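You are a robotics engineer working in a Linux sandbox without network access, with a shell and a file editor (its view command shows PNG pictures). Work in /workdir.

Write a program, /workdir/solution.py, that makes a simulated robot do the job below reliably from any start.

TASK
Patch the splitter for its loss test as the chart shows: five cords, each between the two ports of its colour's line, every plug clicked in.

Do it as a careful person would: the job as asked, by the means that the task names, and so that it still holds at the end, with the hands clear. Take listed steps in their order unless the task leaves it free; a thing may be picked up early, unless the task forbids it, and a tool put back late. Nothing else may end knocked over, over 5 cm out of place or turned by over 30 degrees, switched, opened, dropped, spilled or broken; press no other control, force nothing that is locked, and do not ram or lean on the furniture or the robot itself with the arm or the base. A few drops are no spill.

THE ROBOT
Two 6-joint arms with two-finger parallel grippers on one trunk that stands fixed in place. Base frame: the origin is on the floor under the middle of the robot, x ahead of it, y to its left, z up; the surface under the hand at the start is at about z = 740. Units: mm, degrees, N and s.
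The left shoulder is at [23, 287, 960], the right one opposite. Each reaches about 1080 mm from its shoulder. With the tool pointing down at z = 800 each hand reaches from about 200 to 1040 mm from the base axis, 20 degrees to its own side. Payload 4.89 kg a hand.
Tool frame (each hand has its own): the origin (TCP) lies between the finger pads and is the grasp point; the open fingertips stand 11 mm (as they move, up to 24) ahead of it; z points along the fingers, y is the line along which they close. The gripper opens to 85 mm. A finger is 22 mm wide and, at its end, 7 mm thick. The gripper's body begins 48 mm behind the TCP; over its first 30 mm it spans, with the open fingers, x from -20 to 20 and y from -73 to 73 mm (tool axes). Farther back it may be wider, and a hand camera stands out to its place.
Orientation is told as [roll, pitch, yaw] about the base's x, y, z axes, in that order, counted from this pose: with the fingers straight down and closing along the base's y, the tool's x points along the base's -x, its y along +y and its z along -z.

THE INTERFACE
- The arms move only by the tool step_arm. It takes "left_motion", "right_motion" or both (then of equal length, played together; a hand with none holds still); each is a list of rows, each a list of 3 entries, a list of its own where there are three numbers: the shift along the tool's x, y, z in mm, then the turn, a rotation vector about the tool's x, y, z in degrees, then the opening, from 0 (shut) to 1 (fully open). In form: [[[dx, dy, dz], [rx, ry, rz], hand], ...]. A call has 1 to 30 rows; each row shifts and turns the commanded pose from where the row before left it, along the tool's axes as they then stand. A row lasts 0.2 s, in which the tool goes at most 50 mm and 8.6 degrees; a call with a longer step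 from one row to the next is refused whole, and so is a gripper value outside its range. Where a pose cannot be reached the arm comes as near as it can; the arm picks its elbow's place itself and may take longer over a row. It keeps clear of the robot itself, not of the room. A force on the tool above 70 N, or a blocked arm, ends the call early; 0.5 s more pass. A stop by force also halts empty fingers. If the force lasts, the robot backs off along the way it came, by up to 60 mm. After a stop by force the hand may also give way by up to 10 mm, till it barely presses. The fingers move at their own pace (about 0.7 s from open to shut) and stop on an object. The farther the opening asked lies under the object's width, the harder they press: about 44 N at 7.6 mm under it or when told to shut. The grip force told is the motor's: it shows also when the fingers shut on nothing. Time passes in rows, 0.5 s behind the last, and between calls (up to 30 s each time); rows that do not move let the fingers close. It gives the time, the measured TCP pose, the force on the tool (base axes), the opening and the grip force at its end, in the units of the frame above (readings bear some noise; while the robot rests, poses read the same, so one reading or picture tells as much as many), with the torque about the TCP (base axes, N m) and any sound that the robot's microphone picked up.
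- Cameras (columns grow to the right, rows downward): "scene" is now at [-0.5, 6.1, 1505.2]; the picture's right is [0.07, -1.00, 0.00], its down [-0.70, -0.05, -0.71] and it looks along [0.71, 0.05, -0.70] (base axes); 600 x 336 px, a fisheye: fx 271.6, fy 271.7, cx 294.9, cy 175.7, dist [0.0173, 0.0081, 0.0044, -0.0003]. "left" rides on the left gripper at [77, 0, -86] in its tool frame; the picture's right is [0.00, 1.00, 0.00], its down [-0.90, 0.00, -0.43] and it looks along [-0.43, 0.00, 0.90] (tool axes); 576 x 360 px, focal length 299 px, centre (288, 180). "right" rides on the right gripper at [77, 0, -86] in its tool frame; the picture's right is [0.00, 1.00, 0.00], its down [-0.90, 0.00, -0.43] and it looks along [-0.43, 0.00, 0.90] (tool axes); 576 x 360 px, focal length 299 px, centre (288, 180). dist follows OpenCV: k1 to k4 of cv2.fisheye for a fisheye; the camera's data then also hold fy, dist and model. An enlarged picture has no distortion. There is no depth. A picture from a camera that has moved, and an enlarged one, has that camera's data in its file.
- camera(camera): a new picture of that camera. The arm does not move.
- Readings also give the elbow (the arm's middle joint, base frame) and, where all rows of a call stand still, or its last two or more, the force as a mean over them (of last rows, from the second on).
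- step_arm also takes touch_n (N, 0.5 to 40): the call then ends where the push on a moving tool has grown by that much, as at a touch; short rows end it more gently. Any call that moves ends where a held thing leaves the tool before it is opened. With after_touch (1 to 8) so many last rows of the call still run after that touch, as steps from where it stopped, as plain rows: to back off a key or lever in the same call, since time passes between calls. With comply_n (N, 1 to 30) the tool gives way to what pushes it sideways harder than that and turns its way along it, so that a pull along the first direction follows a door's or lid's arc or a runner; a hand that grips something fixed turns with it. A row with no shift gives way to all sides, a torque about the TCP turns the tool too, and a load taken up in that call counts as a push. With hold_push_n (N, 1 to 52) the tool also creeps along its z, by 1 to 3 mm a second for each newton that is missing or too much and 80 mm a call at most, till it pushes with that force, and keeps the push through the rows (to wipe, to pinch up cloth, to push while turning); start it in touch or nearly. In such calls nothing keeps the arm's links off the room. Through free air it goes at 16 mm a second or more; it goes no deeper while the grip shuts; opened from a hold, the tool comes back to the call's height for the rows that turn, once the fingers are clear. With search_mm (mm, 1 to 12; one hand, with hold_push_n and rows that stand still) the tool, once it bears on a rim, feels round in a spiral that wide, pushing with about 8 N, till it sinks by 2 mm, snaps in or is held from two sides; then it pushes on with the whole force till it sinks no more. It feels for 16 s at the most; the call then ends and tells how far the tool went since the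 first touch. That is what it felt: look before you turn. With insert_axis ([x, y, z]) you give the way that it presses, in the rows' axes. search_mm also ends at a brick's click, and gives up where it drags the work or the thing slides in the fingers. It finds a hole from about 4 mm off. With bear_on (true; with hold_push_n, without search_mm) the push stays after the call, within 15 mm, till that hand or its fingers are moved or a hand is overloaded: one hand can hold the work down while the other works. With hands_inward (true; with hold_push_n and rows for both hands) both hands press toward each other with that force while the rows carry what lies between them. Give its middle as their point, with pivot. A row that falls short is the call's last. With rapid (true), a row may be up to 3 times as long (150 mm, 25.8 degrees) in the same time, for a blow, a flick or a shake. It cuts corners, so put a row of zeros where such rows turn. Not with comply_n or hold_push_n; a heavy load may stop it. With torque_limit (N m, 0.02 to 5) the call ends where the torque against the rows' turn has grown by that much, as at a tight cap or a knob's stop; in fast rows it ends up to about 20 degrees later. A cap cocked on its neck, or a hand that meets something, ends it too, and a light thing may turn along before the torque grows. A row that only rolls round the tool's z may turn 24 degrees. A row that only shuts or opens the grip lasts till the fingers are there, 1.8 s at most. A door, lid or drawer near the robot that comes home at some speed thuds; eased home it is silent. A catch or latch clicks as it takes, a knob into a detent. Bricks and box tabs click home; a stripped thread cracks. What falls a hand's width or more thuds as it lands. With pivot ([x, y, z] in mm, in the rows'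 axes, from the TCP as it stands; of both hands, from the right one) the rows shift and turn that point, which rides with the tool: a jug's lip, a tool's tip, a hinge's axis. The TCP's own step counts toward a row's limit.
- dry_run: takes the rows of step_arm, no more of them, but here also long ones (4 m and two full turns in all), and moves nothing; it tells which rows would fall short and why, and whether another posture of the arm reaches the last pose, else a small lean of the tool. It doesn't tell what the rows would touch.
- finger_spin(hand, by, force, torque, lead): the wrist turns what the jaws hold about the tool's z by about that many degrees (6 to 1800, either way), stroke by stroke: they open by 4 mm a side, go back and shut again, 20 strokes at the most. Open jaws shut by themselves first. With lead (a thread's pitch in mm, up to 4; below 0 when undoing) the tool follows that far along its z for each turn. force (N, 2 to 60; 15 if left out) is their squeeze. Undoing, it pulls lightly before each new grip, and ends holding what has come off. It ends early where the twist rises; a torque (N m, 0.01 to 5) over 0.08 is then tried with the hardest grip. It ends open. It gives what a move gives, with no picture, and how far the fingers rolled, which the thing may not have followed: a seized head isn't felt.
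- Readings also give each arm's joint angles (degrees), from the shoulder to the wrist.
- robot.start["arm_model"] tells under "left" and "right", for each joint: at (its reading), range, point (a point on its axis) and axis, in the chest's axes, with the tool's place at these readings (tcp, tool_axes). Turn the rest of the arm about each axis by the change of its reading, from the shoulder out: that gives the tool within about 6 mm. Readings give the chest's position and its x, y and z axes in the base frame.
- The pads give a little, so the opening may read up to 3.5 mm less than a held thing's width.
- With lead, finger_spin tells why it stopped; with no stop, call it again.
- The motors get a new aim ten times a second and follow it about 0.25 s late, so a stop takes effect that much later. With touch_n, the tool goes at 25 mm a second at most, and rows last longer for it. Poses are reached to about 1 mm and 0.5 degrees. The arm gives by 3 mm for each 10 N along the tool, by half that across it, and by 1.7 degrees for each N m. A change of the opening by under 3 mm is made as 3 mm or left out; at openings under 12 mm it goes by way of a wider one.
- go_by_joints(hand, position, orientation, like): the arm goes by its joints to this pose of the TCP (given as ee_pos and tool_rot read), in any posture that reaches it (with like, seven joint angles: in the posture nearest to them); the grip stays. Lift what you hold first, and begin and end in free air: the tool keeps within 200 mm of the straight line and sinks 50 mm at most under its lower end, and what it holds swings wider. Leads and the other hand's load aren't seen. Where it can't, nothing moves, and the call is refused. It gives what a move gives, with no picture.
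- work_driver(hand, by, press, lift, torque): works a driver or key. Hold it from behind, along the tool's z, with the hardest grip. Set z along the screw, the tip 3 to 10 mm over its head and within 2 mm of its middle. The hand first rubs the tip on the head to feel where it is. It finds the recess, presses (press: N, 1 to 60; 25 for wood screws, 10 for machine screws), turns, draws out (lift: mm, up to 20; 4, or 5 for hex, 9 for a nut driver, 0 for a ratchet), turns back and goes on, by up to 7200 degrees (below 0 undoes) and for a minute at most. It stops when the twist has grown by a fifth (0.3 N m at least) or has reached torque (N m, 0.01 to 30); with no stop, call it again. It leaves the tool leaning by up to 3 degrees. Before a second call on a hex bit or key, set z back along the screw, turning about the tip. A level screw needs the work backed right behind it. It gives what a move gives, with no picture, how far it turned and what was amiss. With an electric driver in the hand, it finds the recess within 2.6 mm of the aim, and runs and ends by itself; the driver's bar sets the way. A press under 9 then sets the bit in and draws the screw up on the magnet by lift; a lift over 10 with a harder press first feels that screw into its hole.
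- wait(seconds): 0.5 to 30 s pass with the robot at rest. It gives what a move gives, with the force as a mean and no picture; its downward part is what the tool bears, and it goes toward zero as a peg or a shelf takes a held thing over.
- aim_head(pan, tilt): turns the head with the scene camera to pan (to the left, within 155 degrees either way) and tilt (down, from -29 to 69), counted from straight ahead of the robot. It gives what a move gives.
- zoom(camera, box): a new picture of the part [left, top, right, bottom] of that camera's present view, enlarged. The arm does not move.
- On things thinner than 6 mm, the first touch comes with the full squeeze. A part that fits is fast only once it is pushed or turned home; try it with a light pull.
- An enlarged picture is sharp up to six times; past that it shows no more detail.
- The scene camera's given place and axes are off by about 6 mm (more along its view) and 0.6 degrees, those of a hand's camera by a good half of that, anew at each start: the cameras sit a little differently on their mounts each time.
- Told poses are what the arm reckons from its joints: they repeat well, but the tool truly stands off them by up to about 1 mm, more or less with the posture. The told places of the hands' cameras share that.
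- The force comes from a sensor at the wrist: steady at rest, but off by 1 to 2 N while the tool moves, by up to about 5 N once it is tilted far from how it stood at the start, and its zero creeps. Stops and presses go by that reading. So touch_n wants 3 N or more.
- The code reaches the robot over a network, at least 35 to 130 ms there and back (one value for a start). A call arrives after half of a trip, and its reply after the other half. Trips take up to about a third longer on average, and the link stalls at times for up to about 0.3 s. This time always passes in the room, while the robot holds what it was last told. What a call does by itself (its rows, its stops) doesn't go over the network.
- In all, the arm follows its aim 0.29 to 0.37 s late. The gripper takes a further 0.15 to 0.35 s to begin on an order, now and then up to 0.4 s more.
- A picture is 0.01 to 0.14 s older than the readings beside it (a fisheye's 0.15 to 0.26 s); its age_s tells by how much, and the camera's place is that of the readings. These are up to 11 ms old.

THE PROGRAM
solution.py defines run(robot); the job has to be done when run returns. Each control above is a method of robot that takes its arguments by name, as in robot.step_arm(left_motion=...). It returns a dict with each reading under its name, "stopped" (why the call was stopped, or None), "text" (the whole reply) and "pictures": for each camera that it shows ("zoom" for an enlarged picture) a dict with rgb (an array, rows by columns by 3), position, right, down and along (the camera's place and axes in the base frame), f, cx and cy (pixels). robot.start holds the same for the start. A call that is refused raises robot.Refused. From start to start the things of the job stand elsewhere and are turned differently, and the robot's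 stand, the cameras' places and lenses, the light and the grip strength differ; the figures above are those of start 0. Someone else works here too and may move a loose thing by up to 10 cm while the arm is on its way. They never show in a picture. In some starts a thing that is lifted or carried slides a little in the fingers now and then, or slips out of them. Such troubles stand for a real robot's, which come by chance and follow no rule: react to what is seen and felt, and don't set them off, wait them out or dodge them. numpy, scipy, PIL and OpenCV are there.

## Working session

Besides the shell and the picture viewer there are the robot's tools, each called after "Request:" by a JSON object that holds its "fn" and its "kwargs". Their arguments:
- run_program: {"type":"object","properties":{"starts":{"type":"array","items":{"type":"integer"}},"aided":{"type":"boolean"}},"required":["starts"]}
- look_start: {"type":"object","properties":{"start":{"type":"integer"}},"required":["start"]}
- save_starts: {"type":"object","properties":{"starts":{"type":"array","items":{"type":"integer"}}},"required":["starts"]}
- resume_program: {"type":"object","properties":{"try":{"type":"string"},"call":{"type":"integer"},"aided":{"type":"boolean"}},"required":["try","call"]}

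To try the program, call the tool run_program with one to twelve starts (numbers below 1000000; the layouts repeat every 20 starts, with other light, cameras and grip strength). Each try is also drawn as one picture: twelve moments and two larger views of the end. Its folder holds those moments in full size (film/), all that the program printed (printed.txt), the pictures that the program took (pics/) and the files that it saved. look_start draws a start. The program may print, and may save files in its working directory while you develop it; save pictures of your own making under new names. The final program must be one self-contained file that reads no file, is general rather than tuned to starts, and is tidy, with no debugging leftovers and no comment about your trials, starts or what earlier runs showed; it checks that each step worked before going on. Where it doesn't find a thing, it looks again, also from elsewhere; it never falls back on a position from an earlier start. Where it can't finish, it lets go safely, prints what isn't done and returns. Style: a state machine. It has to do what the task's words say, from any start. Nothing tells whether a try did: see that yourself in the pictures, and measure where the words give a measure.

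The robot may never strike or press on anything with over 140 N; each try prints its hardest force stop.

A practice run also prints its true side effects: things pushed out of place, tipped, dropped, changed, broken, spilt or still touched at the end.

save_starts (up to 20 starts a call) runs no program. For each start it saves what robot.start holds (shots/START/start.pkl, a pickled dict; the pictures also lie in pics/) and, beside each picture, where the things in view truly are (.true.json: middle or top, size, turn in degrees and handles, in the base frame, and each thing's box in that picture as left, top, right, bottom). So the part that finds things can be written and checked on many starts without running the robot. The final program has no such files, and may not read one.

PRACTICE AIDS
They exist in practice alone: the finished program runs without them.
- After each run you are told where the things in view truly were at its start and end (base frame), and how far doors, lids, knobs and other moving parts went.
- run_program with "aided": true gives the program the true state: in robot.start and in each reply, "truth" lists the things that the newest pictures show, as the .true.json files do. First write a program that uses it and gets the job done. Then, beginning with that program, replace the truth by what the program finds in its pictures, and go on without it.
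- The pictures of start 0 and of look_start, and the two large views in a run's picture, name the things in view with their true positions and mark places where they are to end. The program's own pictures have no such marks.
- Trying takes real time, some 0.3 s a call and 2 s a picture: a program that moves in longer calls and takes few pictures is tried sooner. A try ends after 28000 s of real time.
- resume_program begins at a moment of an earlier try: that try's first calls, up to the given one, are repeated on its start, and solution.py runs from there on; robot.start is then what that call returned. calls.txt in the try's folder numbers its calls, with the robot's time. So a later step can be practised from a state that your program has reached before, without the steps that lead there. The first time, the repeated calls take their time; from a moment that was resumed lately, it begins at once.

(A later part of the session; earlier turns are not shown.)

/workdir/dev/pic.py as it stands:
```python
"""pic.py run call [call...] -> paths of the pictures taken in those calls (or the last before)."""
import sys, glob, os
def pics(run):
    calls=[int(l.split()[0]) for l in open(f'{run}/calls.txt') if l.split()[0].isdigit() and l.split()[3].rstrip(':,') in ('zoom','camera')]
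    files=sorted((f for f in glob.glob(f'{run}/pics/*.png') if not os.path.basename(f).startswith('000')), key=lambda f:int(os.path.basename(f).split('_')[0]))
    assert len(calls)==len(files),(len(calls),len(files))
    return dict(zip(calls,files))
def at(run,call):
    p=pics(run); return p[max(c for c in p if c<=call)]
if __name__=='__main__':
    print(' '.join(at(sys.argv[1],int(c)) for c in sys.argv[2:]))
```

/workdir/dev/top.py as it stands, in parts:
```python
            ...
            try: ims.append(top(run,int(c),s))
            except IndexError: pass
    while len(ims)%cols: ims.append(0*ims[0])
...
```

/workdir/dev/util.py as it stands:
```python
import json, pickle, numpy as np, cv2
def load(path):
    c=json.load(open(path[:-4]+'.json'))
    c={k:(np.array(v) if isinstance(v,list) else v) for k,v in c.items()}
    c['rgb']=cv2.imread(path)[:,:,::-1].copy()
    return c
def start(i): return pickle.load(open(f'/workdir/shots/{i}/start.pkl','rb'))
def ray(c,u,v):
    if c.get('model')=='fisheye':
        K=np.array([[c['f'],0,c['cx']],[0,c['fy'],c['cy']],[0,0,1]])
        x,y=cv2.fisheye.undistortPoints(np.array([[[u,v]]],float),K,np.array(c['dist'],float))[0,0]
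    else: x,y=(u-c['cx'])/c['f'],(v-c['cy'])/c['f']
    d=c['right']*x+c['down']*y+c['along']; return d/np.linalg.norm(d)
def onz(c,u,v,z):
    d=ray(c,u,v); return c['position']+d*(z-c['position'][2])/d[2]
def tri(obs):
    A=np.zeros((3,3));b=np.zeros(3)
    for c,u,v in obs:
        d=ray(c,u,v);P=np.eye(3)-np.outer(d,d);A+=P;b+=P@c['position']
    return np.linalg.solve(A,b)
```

Request:
{"fn": "run_program", "kwargs": {"starts": [67,68], "aided": true}}

```text
start 67: the program ran to its end; ended at 1811 s after 1009 calls; force stops 2, the hardest at 97 N; side effects: none; picture: runs/019_start67/film.png
truly, at the start (base frame, mm): yellow test cord middle [506.0, 41.0, 743.0]; yellow cord plug middle [609.0, 90.0, 744.0], turned -79.0 degrees; yellow cord plug middle [629.0, 41.0, 744.0], turned -80.0 degrees; blue test cord middle [505.0, -214.0, 743.0]; blue cord plug middle [602.0, -145.0, 744.0], turned -67.0 degrees; blue cord plug middle [620.0, -191.0, 745.0], turned -69.0 degrees; orange test cord middle [500.0, 145.0, 742.0]; orange cord plug middle [591.0, 217.0, 744.0], turned -64.0 degrees; orange cord plug middle [613.0, 171.0, 744.0], turned -64.0 degrees; green test cord middle [514.0, -227.0, 743.0]; green cord plug middle [632.0, -239.0, 744.0], turned -111.0 degrees; green cord plug middle [610.0, -290.0, 744.0], turned -105.0 degrees; brown test cord middle [483.0, -13.0, 743.0]; brown cord plug middle [598.0, -31.0, 744.0], turned -111.0 degrees; brown cord plug middle [579.0, -79.0, 744.0], turned -112.0 degrees; teal sample bobbin middle [530.0, -625.0, 758.0], turned -180.0 degrees
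truly, at the end (base frame, mm): yellow test cord middle [423.0, -530.0, 743.0]; yellow cord plug middle [541.0, -474.0, 747.0], turned -125.0 degrees; yellow cord plug middle [447.0, -491.0, 747.0], turned -56.0 degrees; blue test cord middle [577.0, -432.0, 743.0]; blue cord plug middle [464.0, -292.0, 744.0], turned 14.0 degrees; blue cord plug middle [763.0, -464.0, 744.0], turned -94.0 degrees; orange test cord middle [570.0, -75.0, 752.0]; orange cord plug middle [682.0, -58.0, 788.0], turned -90.0 degrees; orange cord plug middle [675.0, -118.0, 744.0], turned -94.0 degrees; green test cord middle [563.0, -514.0, 743.0]; green cord plug middle [491.0, -363.0, 744.0], turned 19.0 degrees; green cord plug middle [727.0, -551.0, 747.0], turned -94.0 degrees; brown test cord middle [589.0, -228.0, 757.0]; brown cord plug middle [682.0, -122.0, 788.0], turned -90.0 degrees; brown cord plug middle [682.0, -328.0, 788.0], turned -90.0 degrees; teal sample bobbin middle [530.0, -625.0, 758.0], turned -180.0 degrees
Not done: blue plug into 1, green plug into 3, blue plug into A, orange plug into B, green plug into C

start 68: the program ran to its end; ended at 1264 s after 700 calls; force stops 0; side effects: none; picture: runs/019_start68/film.png
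truly, at the start (base frame, mm): yellow test cord middle [483.0, 101.0, 743.0]; yellow cord plug middle [595.0, 156.0, 744.0], turned -74.0 degrees; yellow cord plug middle [594.0, 105.0, 744.0], turned -75.0 degrees; blue test cord middle [492.0, -58.0, 743.0]; blue cord plug middle [604.0, -18.0, 744.0], turned -84.0 degrees; blue cord plug middle [610.0, -69.0, 744.0], turned -85.0 degrees; orange test cord middle [544.0, 328.0, 742.0]; orange cord plug middle [660.0, 336.0, 744.0], turned -99.0 degrees; orange cord plug middle [652.0, 285.0, 744.0], turned -99.0 degrees; green test cord middle [517.0, -117.0, 743.0]; green cord plug middle [626.0, -153.0, 744.0], turned -120.0 degrees; green cord plug middle [602.0, -198.0, 744.0], turned -123.0 degrees; brown test cord middle [536.0, 44.0, 743.0]; brown cord plug middle [649.0, 68.0, 744.0], turned -90.0 degrees; brown cord plug middle [650.0, 16.0, 744.0], turned -90.0 degrees; patching chart middle [946.0, 139.0, 873.0], turned -94.0 degrees
truly, at the end (base frame, mm): yellow test cord middle [585.0, 191.0, 761.0]; yellow cord plug middle [681.0, 250.0, 788.0], turned -91.0 degrees; yellow cord plug middle [682.0, 122.0, 788.0], turned -90.0 degrees; blue test cord middle [581.0, -34.0, 763.0]; blue cord plug middle [681.0, -132.0, 789.0], turned -90.0 degrees; orange test cord middle [609.0, -62.0, 772.0]; orange cord plug middle [682.0, 42.0, 788.0], turned -90.0 degrees; orange cord plug middle [682.0, -164.0, 788.0], turned 90.0 degrees; green test cord middle [586.0, -95.0, 762.0]; green cord plug middle [682.0, -196.0, 788.0], turned -90.0 degrees; brown test cord middle [594.0, -121.0, 756.0]; brown cord plug middle [681.0, -22.0, 788.0], turned -90.0 degrees; brown cord plug middle [682.0, -228.0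, 788.0], turned -90.0 degrees; teal sample bobbin middle [530.0, -525.0, 758.0], turned 180.0 degrees; brown sample bobbin middle [615.0, -525.0, 758.0], turned 180.0 degrees; white sample bobbin middle [530.0, -605.0, 758.0], turned 180.0 degrees
Done: all five cords are patched.
```

```bash
cd /workdir && python3 dev/brief.py runs/019_start67 | cut -c1-170 | head -90; python3 dev/top.py 4 0.5 019_67:all
```

```text
===== runs/019_start67
53 green C r lay_aside a85 r441 y-15   r500->700  T:br,gr,ye,bl
74
    >>> blue A right lay_aside a 71 r 351 min 0.81 tangled br,ye
    fit [625.7, -198.6, 744.1] y 52 dip 0 s 0.97 T [625.0, -201.0, 744.0] y52 t90 [740.0, 748.0] way 0.5 0.5
    cord 87 -36.0 [602.5, -228.7, 744.1] 52
    grasp 93 tips 1.0 op 2.0 lay_aside
    lane 93 r 380 -> 610
    laid 102 [728.0, -459.0, 766.0]
102
    SEARCH [('brown', [601.0, -30.0], -20, 1.0), ('blue', [462.0, -291.0], 100, 1.0), ('brown', [583.0, -79.0], -20, 1.0), ('blue', [764.0, -463.0], -10, 1.0), ('orange',
    >>> brown D right lay_out a 117 r 230 min 0.7 tangled br,gr,ye,bl
    fit [580.7, -79.0, 744.1] y -22 dip 0 s 0.93 T [579.0, -79.0, 744.0] y-22 t90 [740.0, 748.0] way 0.5 0.5
    held 128 True [1.1, 0.6, 22.2] p 1.8 T [2.5, -0.4, 22.4] t90
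    grasp 128 tips 1.6 op 9.2 lay_out
    lane 128 r 238 -> 478
    held 135 True [0.5, 0.6, 21.9] p -0.3 T [2.3, -0.0, 22.6] t90
    press 147 True -0.3/-0 0.3/2 2.2/5 3.4/7 4.3/9 6.8/7* 8.5/7 8.6/16 8.6/3 off [-0.4, 0.2] F [-3.0, -1.0, 2.0]
    The brown plug is in D.
149
    SEARCH [('brown', [466.0, -120.0], 100, 1.0), ('blue', [462.0, -289.0], 100, 1.0), ('blue', [764.0, -463.0], -10, 1.0), ('yellow', [614.0, 88.0], 25, 1.0), ('orange',
    >>> brown 4 right carry a 231 r 271 min 0.72 tangled br,bl,gr
    fit [465.5, -118.5, 744.1] y 102 dip 0 s 0.96 T [466.0, -121.0, 744.0] y102 t90 [740.0, 748.0] way 0.5 0.5
    held 177 True [0.2, 0.3, 21.9] p 0.8 T [3.4, 0.8, 21.6] t90
    grasp 177 tips 0.8 op 9.2 carry
    held 180 True [1.6, 1.1, 22.0] p 1.3 T [4.2, 0.3, 21.6] t90
    press 195 True 1.7/0 1.7/4 2.2/9 3.0/12 3.9/16 4.7/19 8.2/16* 9.1/18 9.1/24 9.1/6 off [0.3, -0.1] F [-6.0, -0.0, 3.0]
    The brown plug is in 4.
197
    SEARCH [('blue', [462.0, -289.0], 100, 1.0), ('blue', [764.0, -463.0], -10, 1.0), ('orange', [619.0, 172.0], 25, 1.0), ('yellow', [607.0, 26.0], 25, 1.0), ('yellow', 
    >>> orange 2 left carry a 104 r -67 min 0.71 tangled gr,bl
    fit [592.8, 217.5, 743.4] y 26 dip 0 s 0.88 T [591.0, 217.0, 744.0] y26 t90 [740.0, 748.0] way 0.5 0.5
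    held 224 True [0.4, -0.8, 21.7] p 0.6 T [2.6, 0.2, 21.3] t90
    grasp 224 tips 1.2 op 9.2 carry
    held 227 True [0.0, -0.1, 21.4] p 1.0 T [3.3, 0.6, 21.3] t90
    press 242 True -0.2/0 0.6/3 1.8/5 3.1/7 3.5/10 4.7/13 8.1/10* 8.8/13 8.9/18 8.9/2 off [0.5, 0.2] F [-2.0, -2.0, 2.0]
    The orange plug is in 2.
244
    SEARCH [('blue', [462.0, -289.0], 100, 1.0), ('blue', [764.0, -463.0], -10, 1.0), ('orange', [623.0, 164.0], 50, 1.0), ('yellow', [607.0, 27.0], 25, 0.99), ('yellow',
    >>> orange B right carry a 74 r -13 min 0.7 tangled gr,bl,or,ye
    fit [619.1, 163.4, 744.1] y 54 dip 0 s 0.71 T [618.0, 161.0, 745.0] y-154 t90 [740.0, 749.0] way 0.5 0.5
    grasp 268 tips 2.0 op 8.0 move_aside
    laid 274 [622.0, 212.0, 768.0]
274
    SEARCH [('blue', [462.0, -291.0], 100, 1.0), ('blue', [764.0, -463.0], -10, 1.0), ('yellow', [615.0, 88.0], 25, 1.0), ('orange', [625.0, 214.0], 75, 0.99), ('yellow',
    >>> orange B right carry a 72 r -63 min 0.77 tangled gr,bl,or,ye
    fit [621.6, 214.3, 744.1] y 76 dip 0 s 0.72 T [621.0, 211.0, 745.0] y179 t90 [740.0, 750.0] way 0.5 0.5
    grasp 298 tips 0.9 op 8.0 move_aside
    laid 304 [537.0, 177.0, 767.0]
304
    SEARCH [('blue', [462.0, -291.0], 100, 1.0), ('blue', [764.0, -463.0], -10, 1.0), ('yellow', [607.0, 27.0], 25, 1.0), ('orange', [540.0, 177.0], 95, 1.0), ('yellow', 
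    >>> orange B right carry a 158 r -24 min 0.71 tangled gr,bl,or,ye
    fit [536.9, 178.2, 744.1] y 95 dip 0 s 0.81 T [537.0, 175.0, 745.0] y-127 t90 [740.0, 749.0] way 0.5 0.5
    grasp 331 tips 1.0 op 8.4 move_aside
    laid 337 [573.0, 177.0, 767.0]
337
    SEARCH [('orange', [576.0, 177.0], 85, 1.0), ('blue', [462.0, -290.0], 100, 1.0), ('blue', [764.0, -463.0], -10, 1.0), ('yellow', [607.0, 26.0], 25, 0.99), ('yellow',
    >>> orange B right carry a 121 r -26 min 0.71 tangled gr,bl,or,ye
    fit [572.8, 178.5, 744.1] y 86 dip 0 s 0.71 T [573.0, 176.0, 745.0] y167 t90 [740.0, 749.0] way 0.5 0.5
    grasp 362 tips 0.9 op 8.0 move_aside
    laid 368 [609.0, 152.0, 767.0]
368
    SEARCH [('blue', [462.0, -290.0], 100, 1.0), ('blue', [764.0, -463.0], -10, 1.0), ('orange', [612.0, 152.0], 75, 0.99), ('yellow', [607.0, 26.0], 25, 0.99), ('yellow'
    >>> orange B right carry a 87 r 1 min 0.71 tangled gr,bl,or,ye
    fit [608.7, 153.7, 744.1] y 76 dip 0 s 0.7 T [608.0, 151.0, 745.0] y49 t90 [740.0, 749.0] way -15.0 -15.0
    grasp 393 tips 0.8 op 7.2 move_aside
    laid 399 [539.0, 149.0, 766.0]
399
    SEARCH [('orange', [540.0, 165.0], 95, 1.0), ('blue', [462.0, -289.0], 100, 1.0), ('blue', [764.0, -463.0], -10, 1.0), ('yellow', [607.0, 27.0], 25, 1.0), ('yellow', 
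    >>> orange B right carry a 158 r -14 min 0.73 tangled gr,bl,or,ye
    fit [536.7, 165.6, 744.1] y 96 dip 0 s 0.75 T [537.0, 163.0, 745.0] y73 t90 [740.0, 749.0] way -15.0 -15.0
    grasp 426 tips 1.1 op 7.2 move_aside
    laid 432 [572.0, 125.0, 767.0]
432
    SEARCH [('orange', [577.0, 141.0], 85, 1.0), ('blue', [463.0, -291.0], 100, 1.0), ('blue', [764.0, -463.0], -10, 1.0), ('yellow', [607.0, 27.0], 25, 0.99), ('yellow',
    >>> orange B right carry a 121 r 10 min 0.7 tangled gr,bl,or,ye
    fit [573.0, 142.4, 744.1] y 85 dip 0 s 0.75 T [573.0, 139.0, 745.0] y56 t90 [740.0, 749.0] way 0.5 0.5
    grasp 459 tips 0.9 op 8.0 move_aside
    laid 465 [622.0, 141.0, 767.0]
465
    SEARCH [('orange', [626.0, 142.0], 70, 1.0), ('blue', [462.0, -289.0], 100, 1.0), ('blue', [764.0, -463.0], -10, 1.0), ('yellow', [607.0, 26.0], 25, 0.99), ('green', 
    >>> orange B right carry a 72 r 9 min 0.62 tangled gr,bl,or,ye
    fit [621.3, 141.6, 746.4] y 72 dip 1 s 0.72 T [621.0, 139.0, 746.0] y43 t87 [740.0, 752.0] way -15.0 -15.0
    grasp 492 tips 1.0 op 7.2 move_aside
    laid 498 [584.0, 172.0, 767.0]
498
    SEARCH [('orange', [590.0, 187.0], 85, 1.0), ('blue', [462.0, -289.0], 100, 1.0), ('blue', [764.0, -463.0], -10, 1.0), ('yellow', [607.0, 27.0], 25, 0.98), ('yellow',
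    >>> orange B right carry a 108 r -36 min 0.7 tangled gr,bl,or,ye
    fit [586.2, 189.3, 744.1] y 84 dip 0 s 0.7 T [586.0, 186.0, 745.0] y-167 t90 [740.0, 749.0] way -15.0 -15.0
    grasp 525 tips 1.0 op 7.2 move_asideTraceback (most recent call last):
  File "/workdir/dev/top.py", line 23, in <module>
    try: ims.append(top(run,int(c),s))
                    ~~~^^^^^^^^^^^^^^
  File "/workdir/dev/top.py", line 13, in top
    cost=np.array([np.where(m.min(2)>=0,abs(b-c),1e4) for m,c in zip(ims,(230,-60,-300))]); im=np.take_along_axis(np.array(ims),cost.argmin(0)[None,...,None],0)[0].clip(0,255)
                                                                                                                                ~~~~~~~~~~~^^^
ValueError: attempt to get argmin of an empty sequence
```

View /workdir/v/a.png

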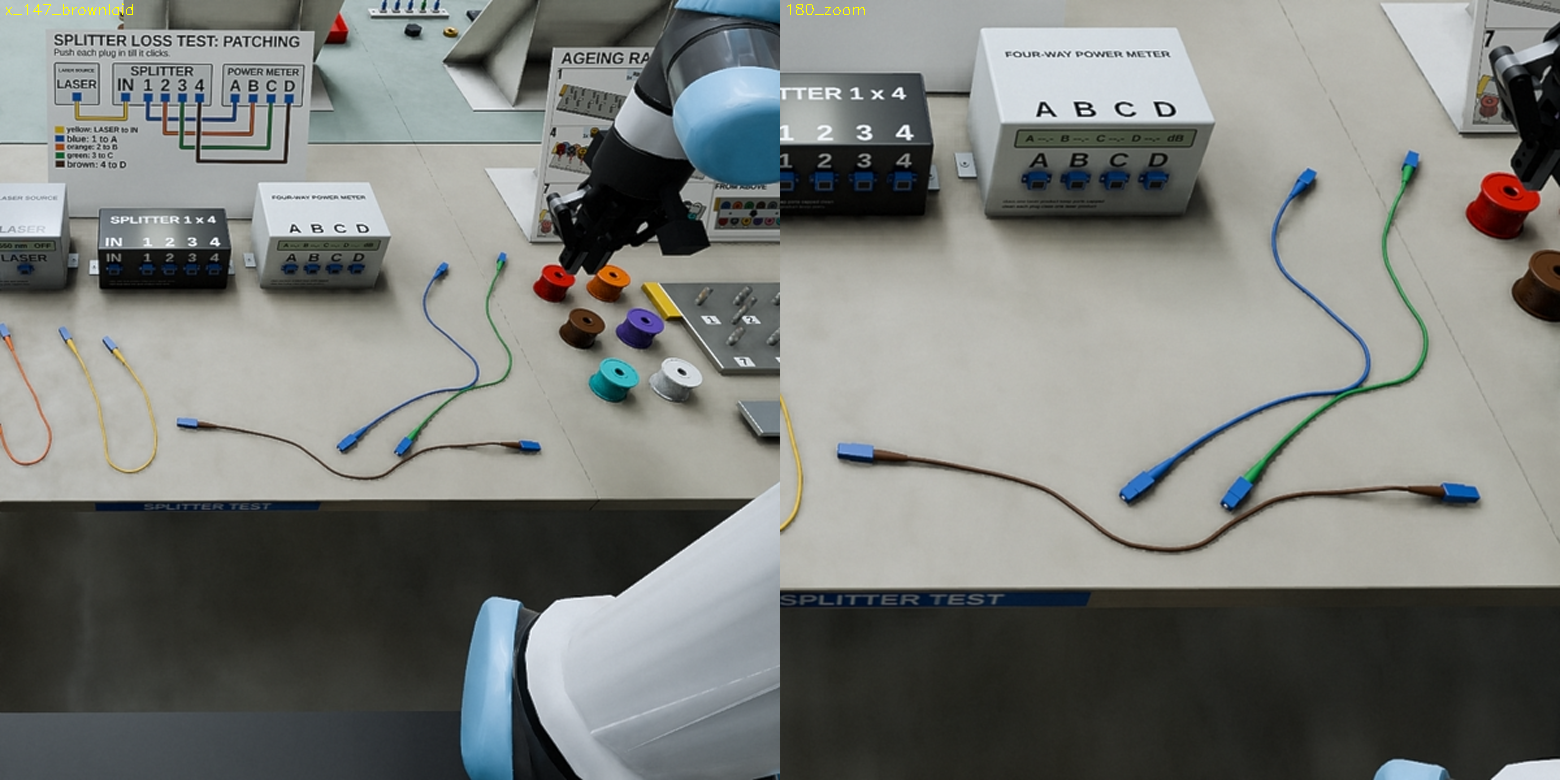

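```bash
cd /workdir && sed -i 's/except IndexError/except (IndexError,ValueError)/' dev/top.py && sed -i "s/^_wrap('search'.*/_wrap('search', lambda s: print('SEARCH', [(p.colour[:2], round(275 - s.aside(p.place)), round(s.ahead(p.place)), round(float(p.score), 2)) for p in s.loose if p.score <= 0.7], len(s.loose) + len(s.done)))/" dev/hook.py && python3 dev/brief.py runs/019_start67 | grep -v SEARCH | cut -c1-150 | tail -n +78 | grep -v "^ *held" | head -70; python3 dev/brief.py runs/019_start68 | grep -v "SEARCH\|^ *held" | cut -c1-150; python3 dev/top.py 3 0.62 019_67:53,74,102,149,197,244 019_68:all
```

```text
    grasp 525 tips 1.0 op 7.2 move_aside
    laid 531 [618.0, 149.0, 767.0]
531
    >>> orange B right carry a 72 r -13 min 0.69 tangled gr,bl,or,ye
    fit [621.9, 165.3, 744.1] y 74 dip 0 s 0.69 T [621.0, 163.0, 745.0] y33 t90 [740.0, 749.0] way -15.0 -15.0
    grasp 555 tips 1.1 op 7.2 move_aside
    laid 561 [550.0, 161.0, 767.0]
561
    >>> orange B right carry a 144 r -26 min 0.71 tangled gr,bl,or,ye
    fit [549.3, 178.1, 744.1] y 92 dip 0 s 0.77 T [549.0, 175.0, 745.0] y-135 t90 [740.0, 749.0] way -15.0 -15.0
    cord 584 -36.0 [550.9, 140.1, 744.1] 90
    grasp 592 tips 1.0 op 1.6 move_aside
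    laid 598 [581.0, 105.0, 766.0]
598
    >>> orange B right carry a 107 r 9 min 0.69 tangled gr,bl,or,ye
    fit [586.0, 142.6, 744.1] y 84 dip 0 s 0.88 T [586.0, 140.0, 746.0] y83 t90 [740.0, 752.0] way -15.0 -15.0
    grasp 625 tips 1.0 op 6.8 move_aside
    laid 631 [617.0, 114.0, 767.0]
631
    >>> orange B right carry a 72 r 21 min 0.71 tangled gr,bl,or,ye
    fit [621.5, 130.9, 744.1] y 71 dip 0 s 0.89 T [621.0, 128.0, 747.0] y66 t88 [740.0, 754.0] way -15.0 -15.0
    grasp 658 tips 1.0 op 7.2 move_aside
    laid 664 [583.0, 160.0, 766.0]
664
    >>> orange B right carry a 108 r -24 min 0.74 tangled gr,bl,or,ye
    fit [586.6, 176.7, 744.1] y 84 dip 0 s 0.72 T [587.0, 174.0, 745.0] y109 t90 [740.0, 749.0] way -15.0 -15.0
    cord 687 -36.0 [582.5, 138.9, 744.1] 82
    grasp 692 tips 1.3 op 1.6 move_aside
    laid 698 [611.0, 106.0, 766.0]
698
    >>> yellow IN left lay_out a 91 r 126 min 0.71 tangled gr,bl,or,ye
    fit [604.5, 23.6, 743.4] y 33 dip 0 s 0.93 T [602.0, 23.0, 744.0] y33 t90 [740.0, 748.0] way 0.5 0.5
    grasp 724 tips 1.1 op 9.2 lay_out
    lane 724 r -111 -> 129
    press 742 True 1.4/-0 2.2/5 2.9/9 3.9/11 4.6/14 7.7/11* 9.4/13 9.5/19 9.5/3 off [0.1, -0.1] F [-4.0, -3.0, 1.0]
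    The yellow plug is in IN.
744
    >>> yellow LASER left carry a 231 r -79 min 0.72 tangled gr,bl,or,ye
    fit [465.3, 228.8, 743.4] y 92 dip 0 s 0.92 T [464.0, 228.0, 744.0] y93 t90 [740.0, 748.0] way 0.5 0.5
    grasp 769 tips 1.4 op 9.2 carry
    press 785 True 2.0/-0 2.1/6 3.0/8 4.0/13 4.8/16 8.4/11* 8.9/15 8.9/4 off [-0.2, 0.0] F [-4.0, -0.0, 0.0]
    The yellow plug is in LASER.
787
    >>> orange B right carry a 111 r 79 min 0.72 tangled gr,bl
    fit [585.1, 73.8, 744.8] y 60 dip -4 s 0.69 T [584.0, 71.0, 745.0] y149 t92 [739.0, 750.0] way 0.5 0.5
    grasp 811 tips 0.9 op 8.0 move_aside
    laid 817 [598.0, -2.0, 767.0]
817
    >>> orange B right carry a 98 r 144 min 0.68 tangled gr,bl
    fit [597.8, 12.4, 744.1] y 88 dip 0 s 0.9 T [598.0, 10.0, 744.0] y88 t91 [740.0, 749.0] way 24.5 0.5
    grasp 844 tips 0.9 op 9.6 carry
    ! 845 stopped in row 12 (right hand): touch
    Setback: the right hand did not get to [ 627. -263.  826.]: stopped in row 12 (right hand): touch
    ! 847 stopped in row 6 (right hand): touch
    laid 850 [609.0, -60.0, 774.0]
850
    ! 852 stopped in row 5 (right hand): the force on the tool passed its limit at 97 N (the readings are from after the stop); the commanded pose is 
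    ! 853 heard: pop
    ! 853 stopped (right hand): the force on the tool passed its limit at 90 N (the readings are from after the stop); the commanded pose is now the m
    ! 857 heard: pop
    Setback: the right hand did not get to [ 587. -424.  970.]: None
863
    >>> orange B right carry a 66 r 195 min 0.43 tangled gr,bl
    fit [629.1, -38.3, 745.3] y 88 dip 7 s 0.78 T [629.0, -40.0, 745.0] y88 t87 [739.0, 750.0] way 24.5 0.5
    cord 885 -42.0 [629.8, -81.9, 742.9] 83
    grasp 890 tips 4.8 op 0.0 None
    Setback: the fingers shut on nothing at the orange plug
891
    >>> orange B right carry a 48 r 175 min 0.8 tangled gr,bl
    fit [645.9, -24.0, 744.1] y 77 dip 0 s 0.89 T [646.0, -26.0, 744.0] y77 t90 [740.0, 748.0] way -42.0 -42.0
===== runs/019_start68
53 yellow IN l lay_out a100 r145 y15   r-32->128 pk14 T:bl,ye,br,gr
92 yellow LASER l carry a245 r-12 y125    pk21 T:bl,ye,br,gr
127 green C r lay_aside a92 r450 y-33   r500->700  T:bl,gr
151 blue A r lay_aside a133 r376 y39   r380->610  
174
    >>> brown 4 left carry a 38 r 176 min 0.9 tangled bl,gr
    fit [657.3, 75.0, 743.5] y -29 dip -4 s 0.92 T [657.0, 75.0, 744.0] y-29 t90 [740.0, 748.0] way 0.5 0.5
    cord 187 -42.0 [618.8, 96.1, 742.3] -28
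    grasp 193 tips 0.9 op 2.4 move_aside
    laid 199 [583.0, 187.0, 765.0]
199 brown 4 l carry a68 r84 y-22 dip-4   pk11 T:bl,gr
234
    >>> brown D right carry a 43 r 233 min 0.92 tangled bl,gr
    fit [651.2, 16.7, 742.9] y 39 dip -4 s 0.93 T [651.0, 16.0, 744.0] y39 t90 [740.0, 748.0] way 0.5 0.5
    cord 247 -42.0 [617.5, -11.4, 740.7] 41
    grasp 252 tips 3.9 op 0.0 None
    Setback: the fingers shut on nothing at the brown plug
253
    >>> brown D right carry a 40 r 232 min 0.89 tangled bl,gr
    fit [655.4, 18.9, 743.6] y 50 dip 0 s 0.95 T [654.0, 18.0, 744.0] y50 t90 [740.0, 748.0] way -42.0 -42.0
    cord 266 -54.0 [619.4, -24.0, 738.2] 52
    grasp 270 tips 5.5 op 14.7 None
    Setback: the fingers came down on something beside the brown plug
271 orange 2 l carry a33 r-88 y-9    pk10 T:bl,gr
301
    >>> brown D right carry a 37 r 230 min 0.91 tangled bl,or,br,gr
    fit [658.1, 20.0, 745.8] y 60 dip -2 s 0.97 T [658.0, 20.0, 744.0] y59 t90 [740.0, 748.0] way 0.5 0.5
    cord 314 -54.0 [629.4, -28.1, 739.3] 34
    grasp 322 tips 1.1 op 1.9 move_aside
    ! 323 stopped in row 7 (right hand): touch
    Setback: the right hand did not get to [585. -56. 826.]: stopped in row 7 (right hand): touch
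    laid 328 [626.0, -26.0, 768.0]
328
    >>> brown D right carry a 21 r 244 min 0.89 tangled bl,gr
    fit [673.4, 7.1, 746.0] y 46 dip 0 s 0.95 T [673.0, 7.0, 745.0] y46 t87 [739.0, 751.0] way -54.0 -54.0
    cord 341 -54.0 [633.9, -32.5, 745.3] 41
    grasp 348 tips 5.2 op 1.9 move_aside
    laid 354 [582.0, -47.0, 765.0]
354
    >>> brown D right carry a 15 r 240 min 0.9 tangled bl,gr
    fit [678.5, 10.4, 743.6] y 52 dip 0 s 0.95 T [678.0, 10.0, 745.0] y51 t87 [740.0, 750.0] way -54.0 -54.0
    cord 367 -60.0 [637.4, -35.9, 741.8] 42
    grasp 372 tips 1.0 op 1.9 move_aside
    laid 378 [581.0, -51.0, 765.0]
378
    >>> brown D right carry a 74 r 350 min 0.93 tangled bl,gr
    fit [621.8, -99.9, 743.6] y -49 dip 0 s 0.93 T [621.0, -99.0, 745.0] y-48 t86 [739.0, 751.0] way 0.5 0.5
    grasp 393 tips 1.3 op 9.6 move_aside
    laid 399 [626.0, -173.0, 767.0]
399
    >>> brown D right carry a 69 r 426 min 0.9 tangled bl,gr
    fit [625.4, -174.3, 746.3] y -60 dip 3 s 0.94 T [625.0, -173.0, 746.0] y-59 t84 [739.0, 753.0] way 0.5 0.5
    grasp 414 tips 0.9 op 9.1 carry
    press 436 False -0.1/-2 -0.1/5 0.7/8 1.8/13 2.4/17 2.8/21 3.2/24 3.9/29 5.0/30 6.3/33 7.0/36 8.0/37 9.4/41 10.5/41 12.1/44 12.1/6 off [0.4, -2.1] 
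    6.3;Setback: the brown plug does not go into port D
    laid 444 [621.0, -229.0, 765.0]
444
    >>> brown D right carry a 75 r 475 min 0.9 tangled bl,gr
    fit [618.7, -224.1, 746.2] y -70 dip 4 s 0.94 T [618.0, -223.0, 746.0] y-70 t83 [739.0, 753.0] way 0.5 0.5
    grasp 462 tips 1.2 op 9.6 carry
    press 472 False -1.5/0 -1.5/6 -1.5/12 -1.4/18 -1.5/2 off [-0.1, -0.5] F [-3.0, -0.0, -0.0]
    press 486 True 0.2/-1 0.2/6 1.0/10 1.9/13 2.6/17 3.0/20 3.6/24 7.9/19* 7.9/24 8.0/2 off [0.3, 1.0] F [-2.0, 2.0, -3.0]
    The brown plug is in D.
488
    >>> orange B left carry a 36 r -17 min 0.93 tangled bl,gr
    fit [657.2, 265.7, 743.0] y 31 dip -5 s 0.92 T [656.0, 265.0, 744.0] y-149 t93 [739.0, 749.0] way -27.0 -27.0
    grasp 502 tips 0.9 op 5.6 move_aside
    ! 503 stopped in row 13 (left hand): touch
    Setback: the left hand did not get to [592. 261. 826.]: stopped in row 13 (left hand): touch
    laid 508 [604.0, 256.0, 765.0]
508 orange B r carry a81 r-34 y45    pk10 T:bl,gr
545 green C r lay_out a-34 r704 y-4 dip7  r207->447 pk9 T:bl,gr
579 green 3 l carry a234 r243 y107    pk13 T:bl,gr
613 blue A r carry a-31 r615 y-8 dip9   pk10 
647 blue 1 r carry a240 r386 y88    pk35 
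684
    0.2; 0.6; 0.9; -0.3; -0.5; 0.2; -0.6; 0.1; -0.3; 0.5;Done: all five cords are patched.
```

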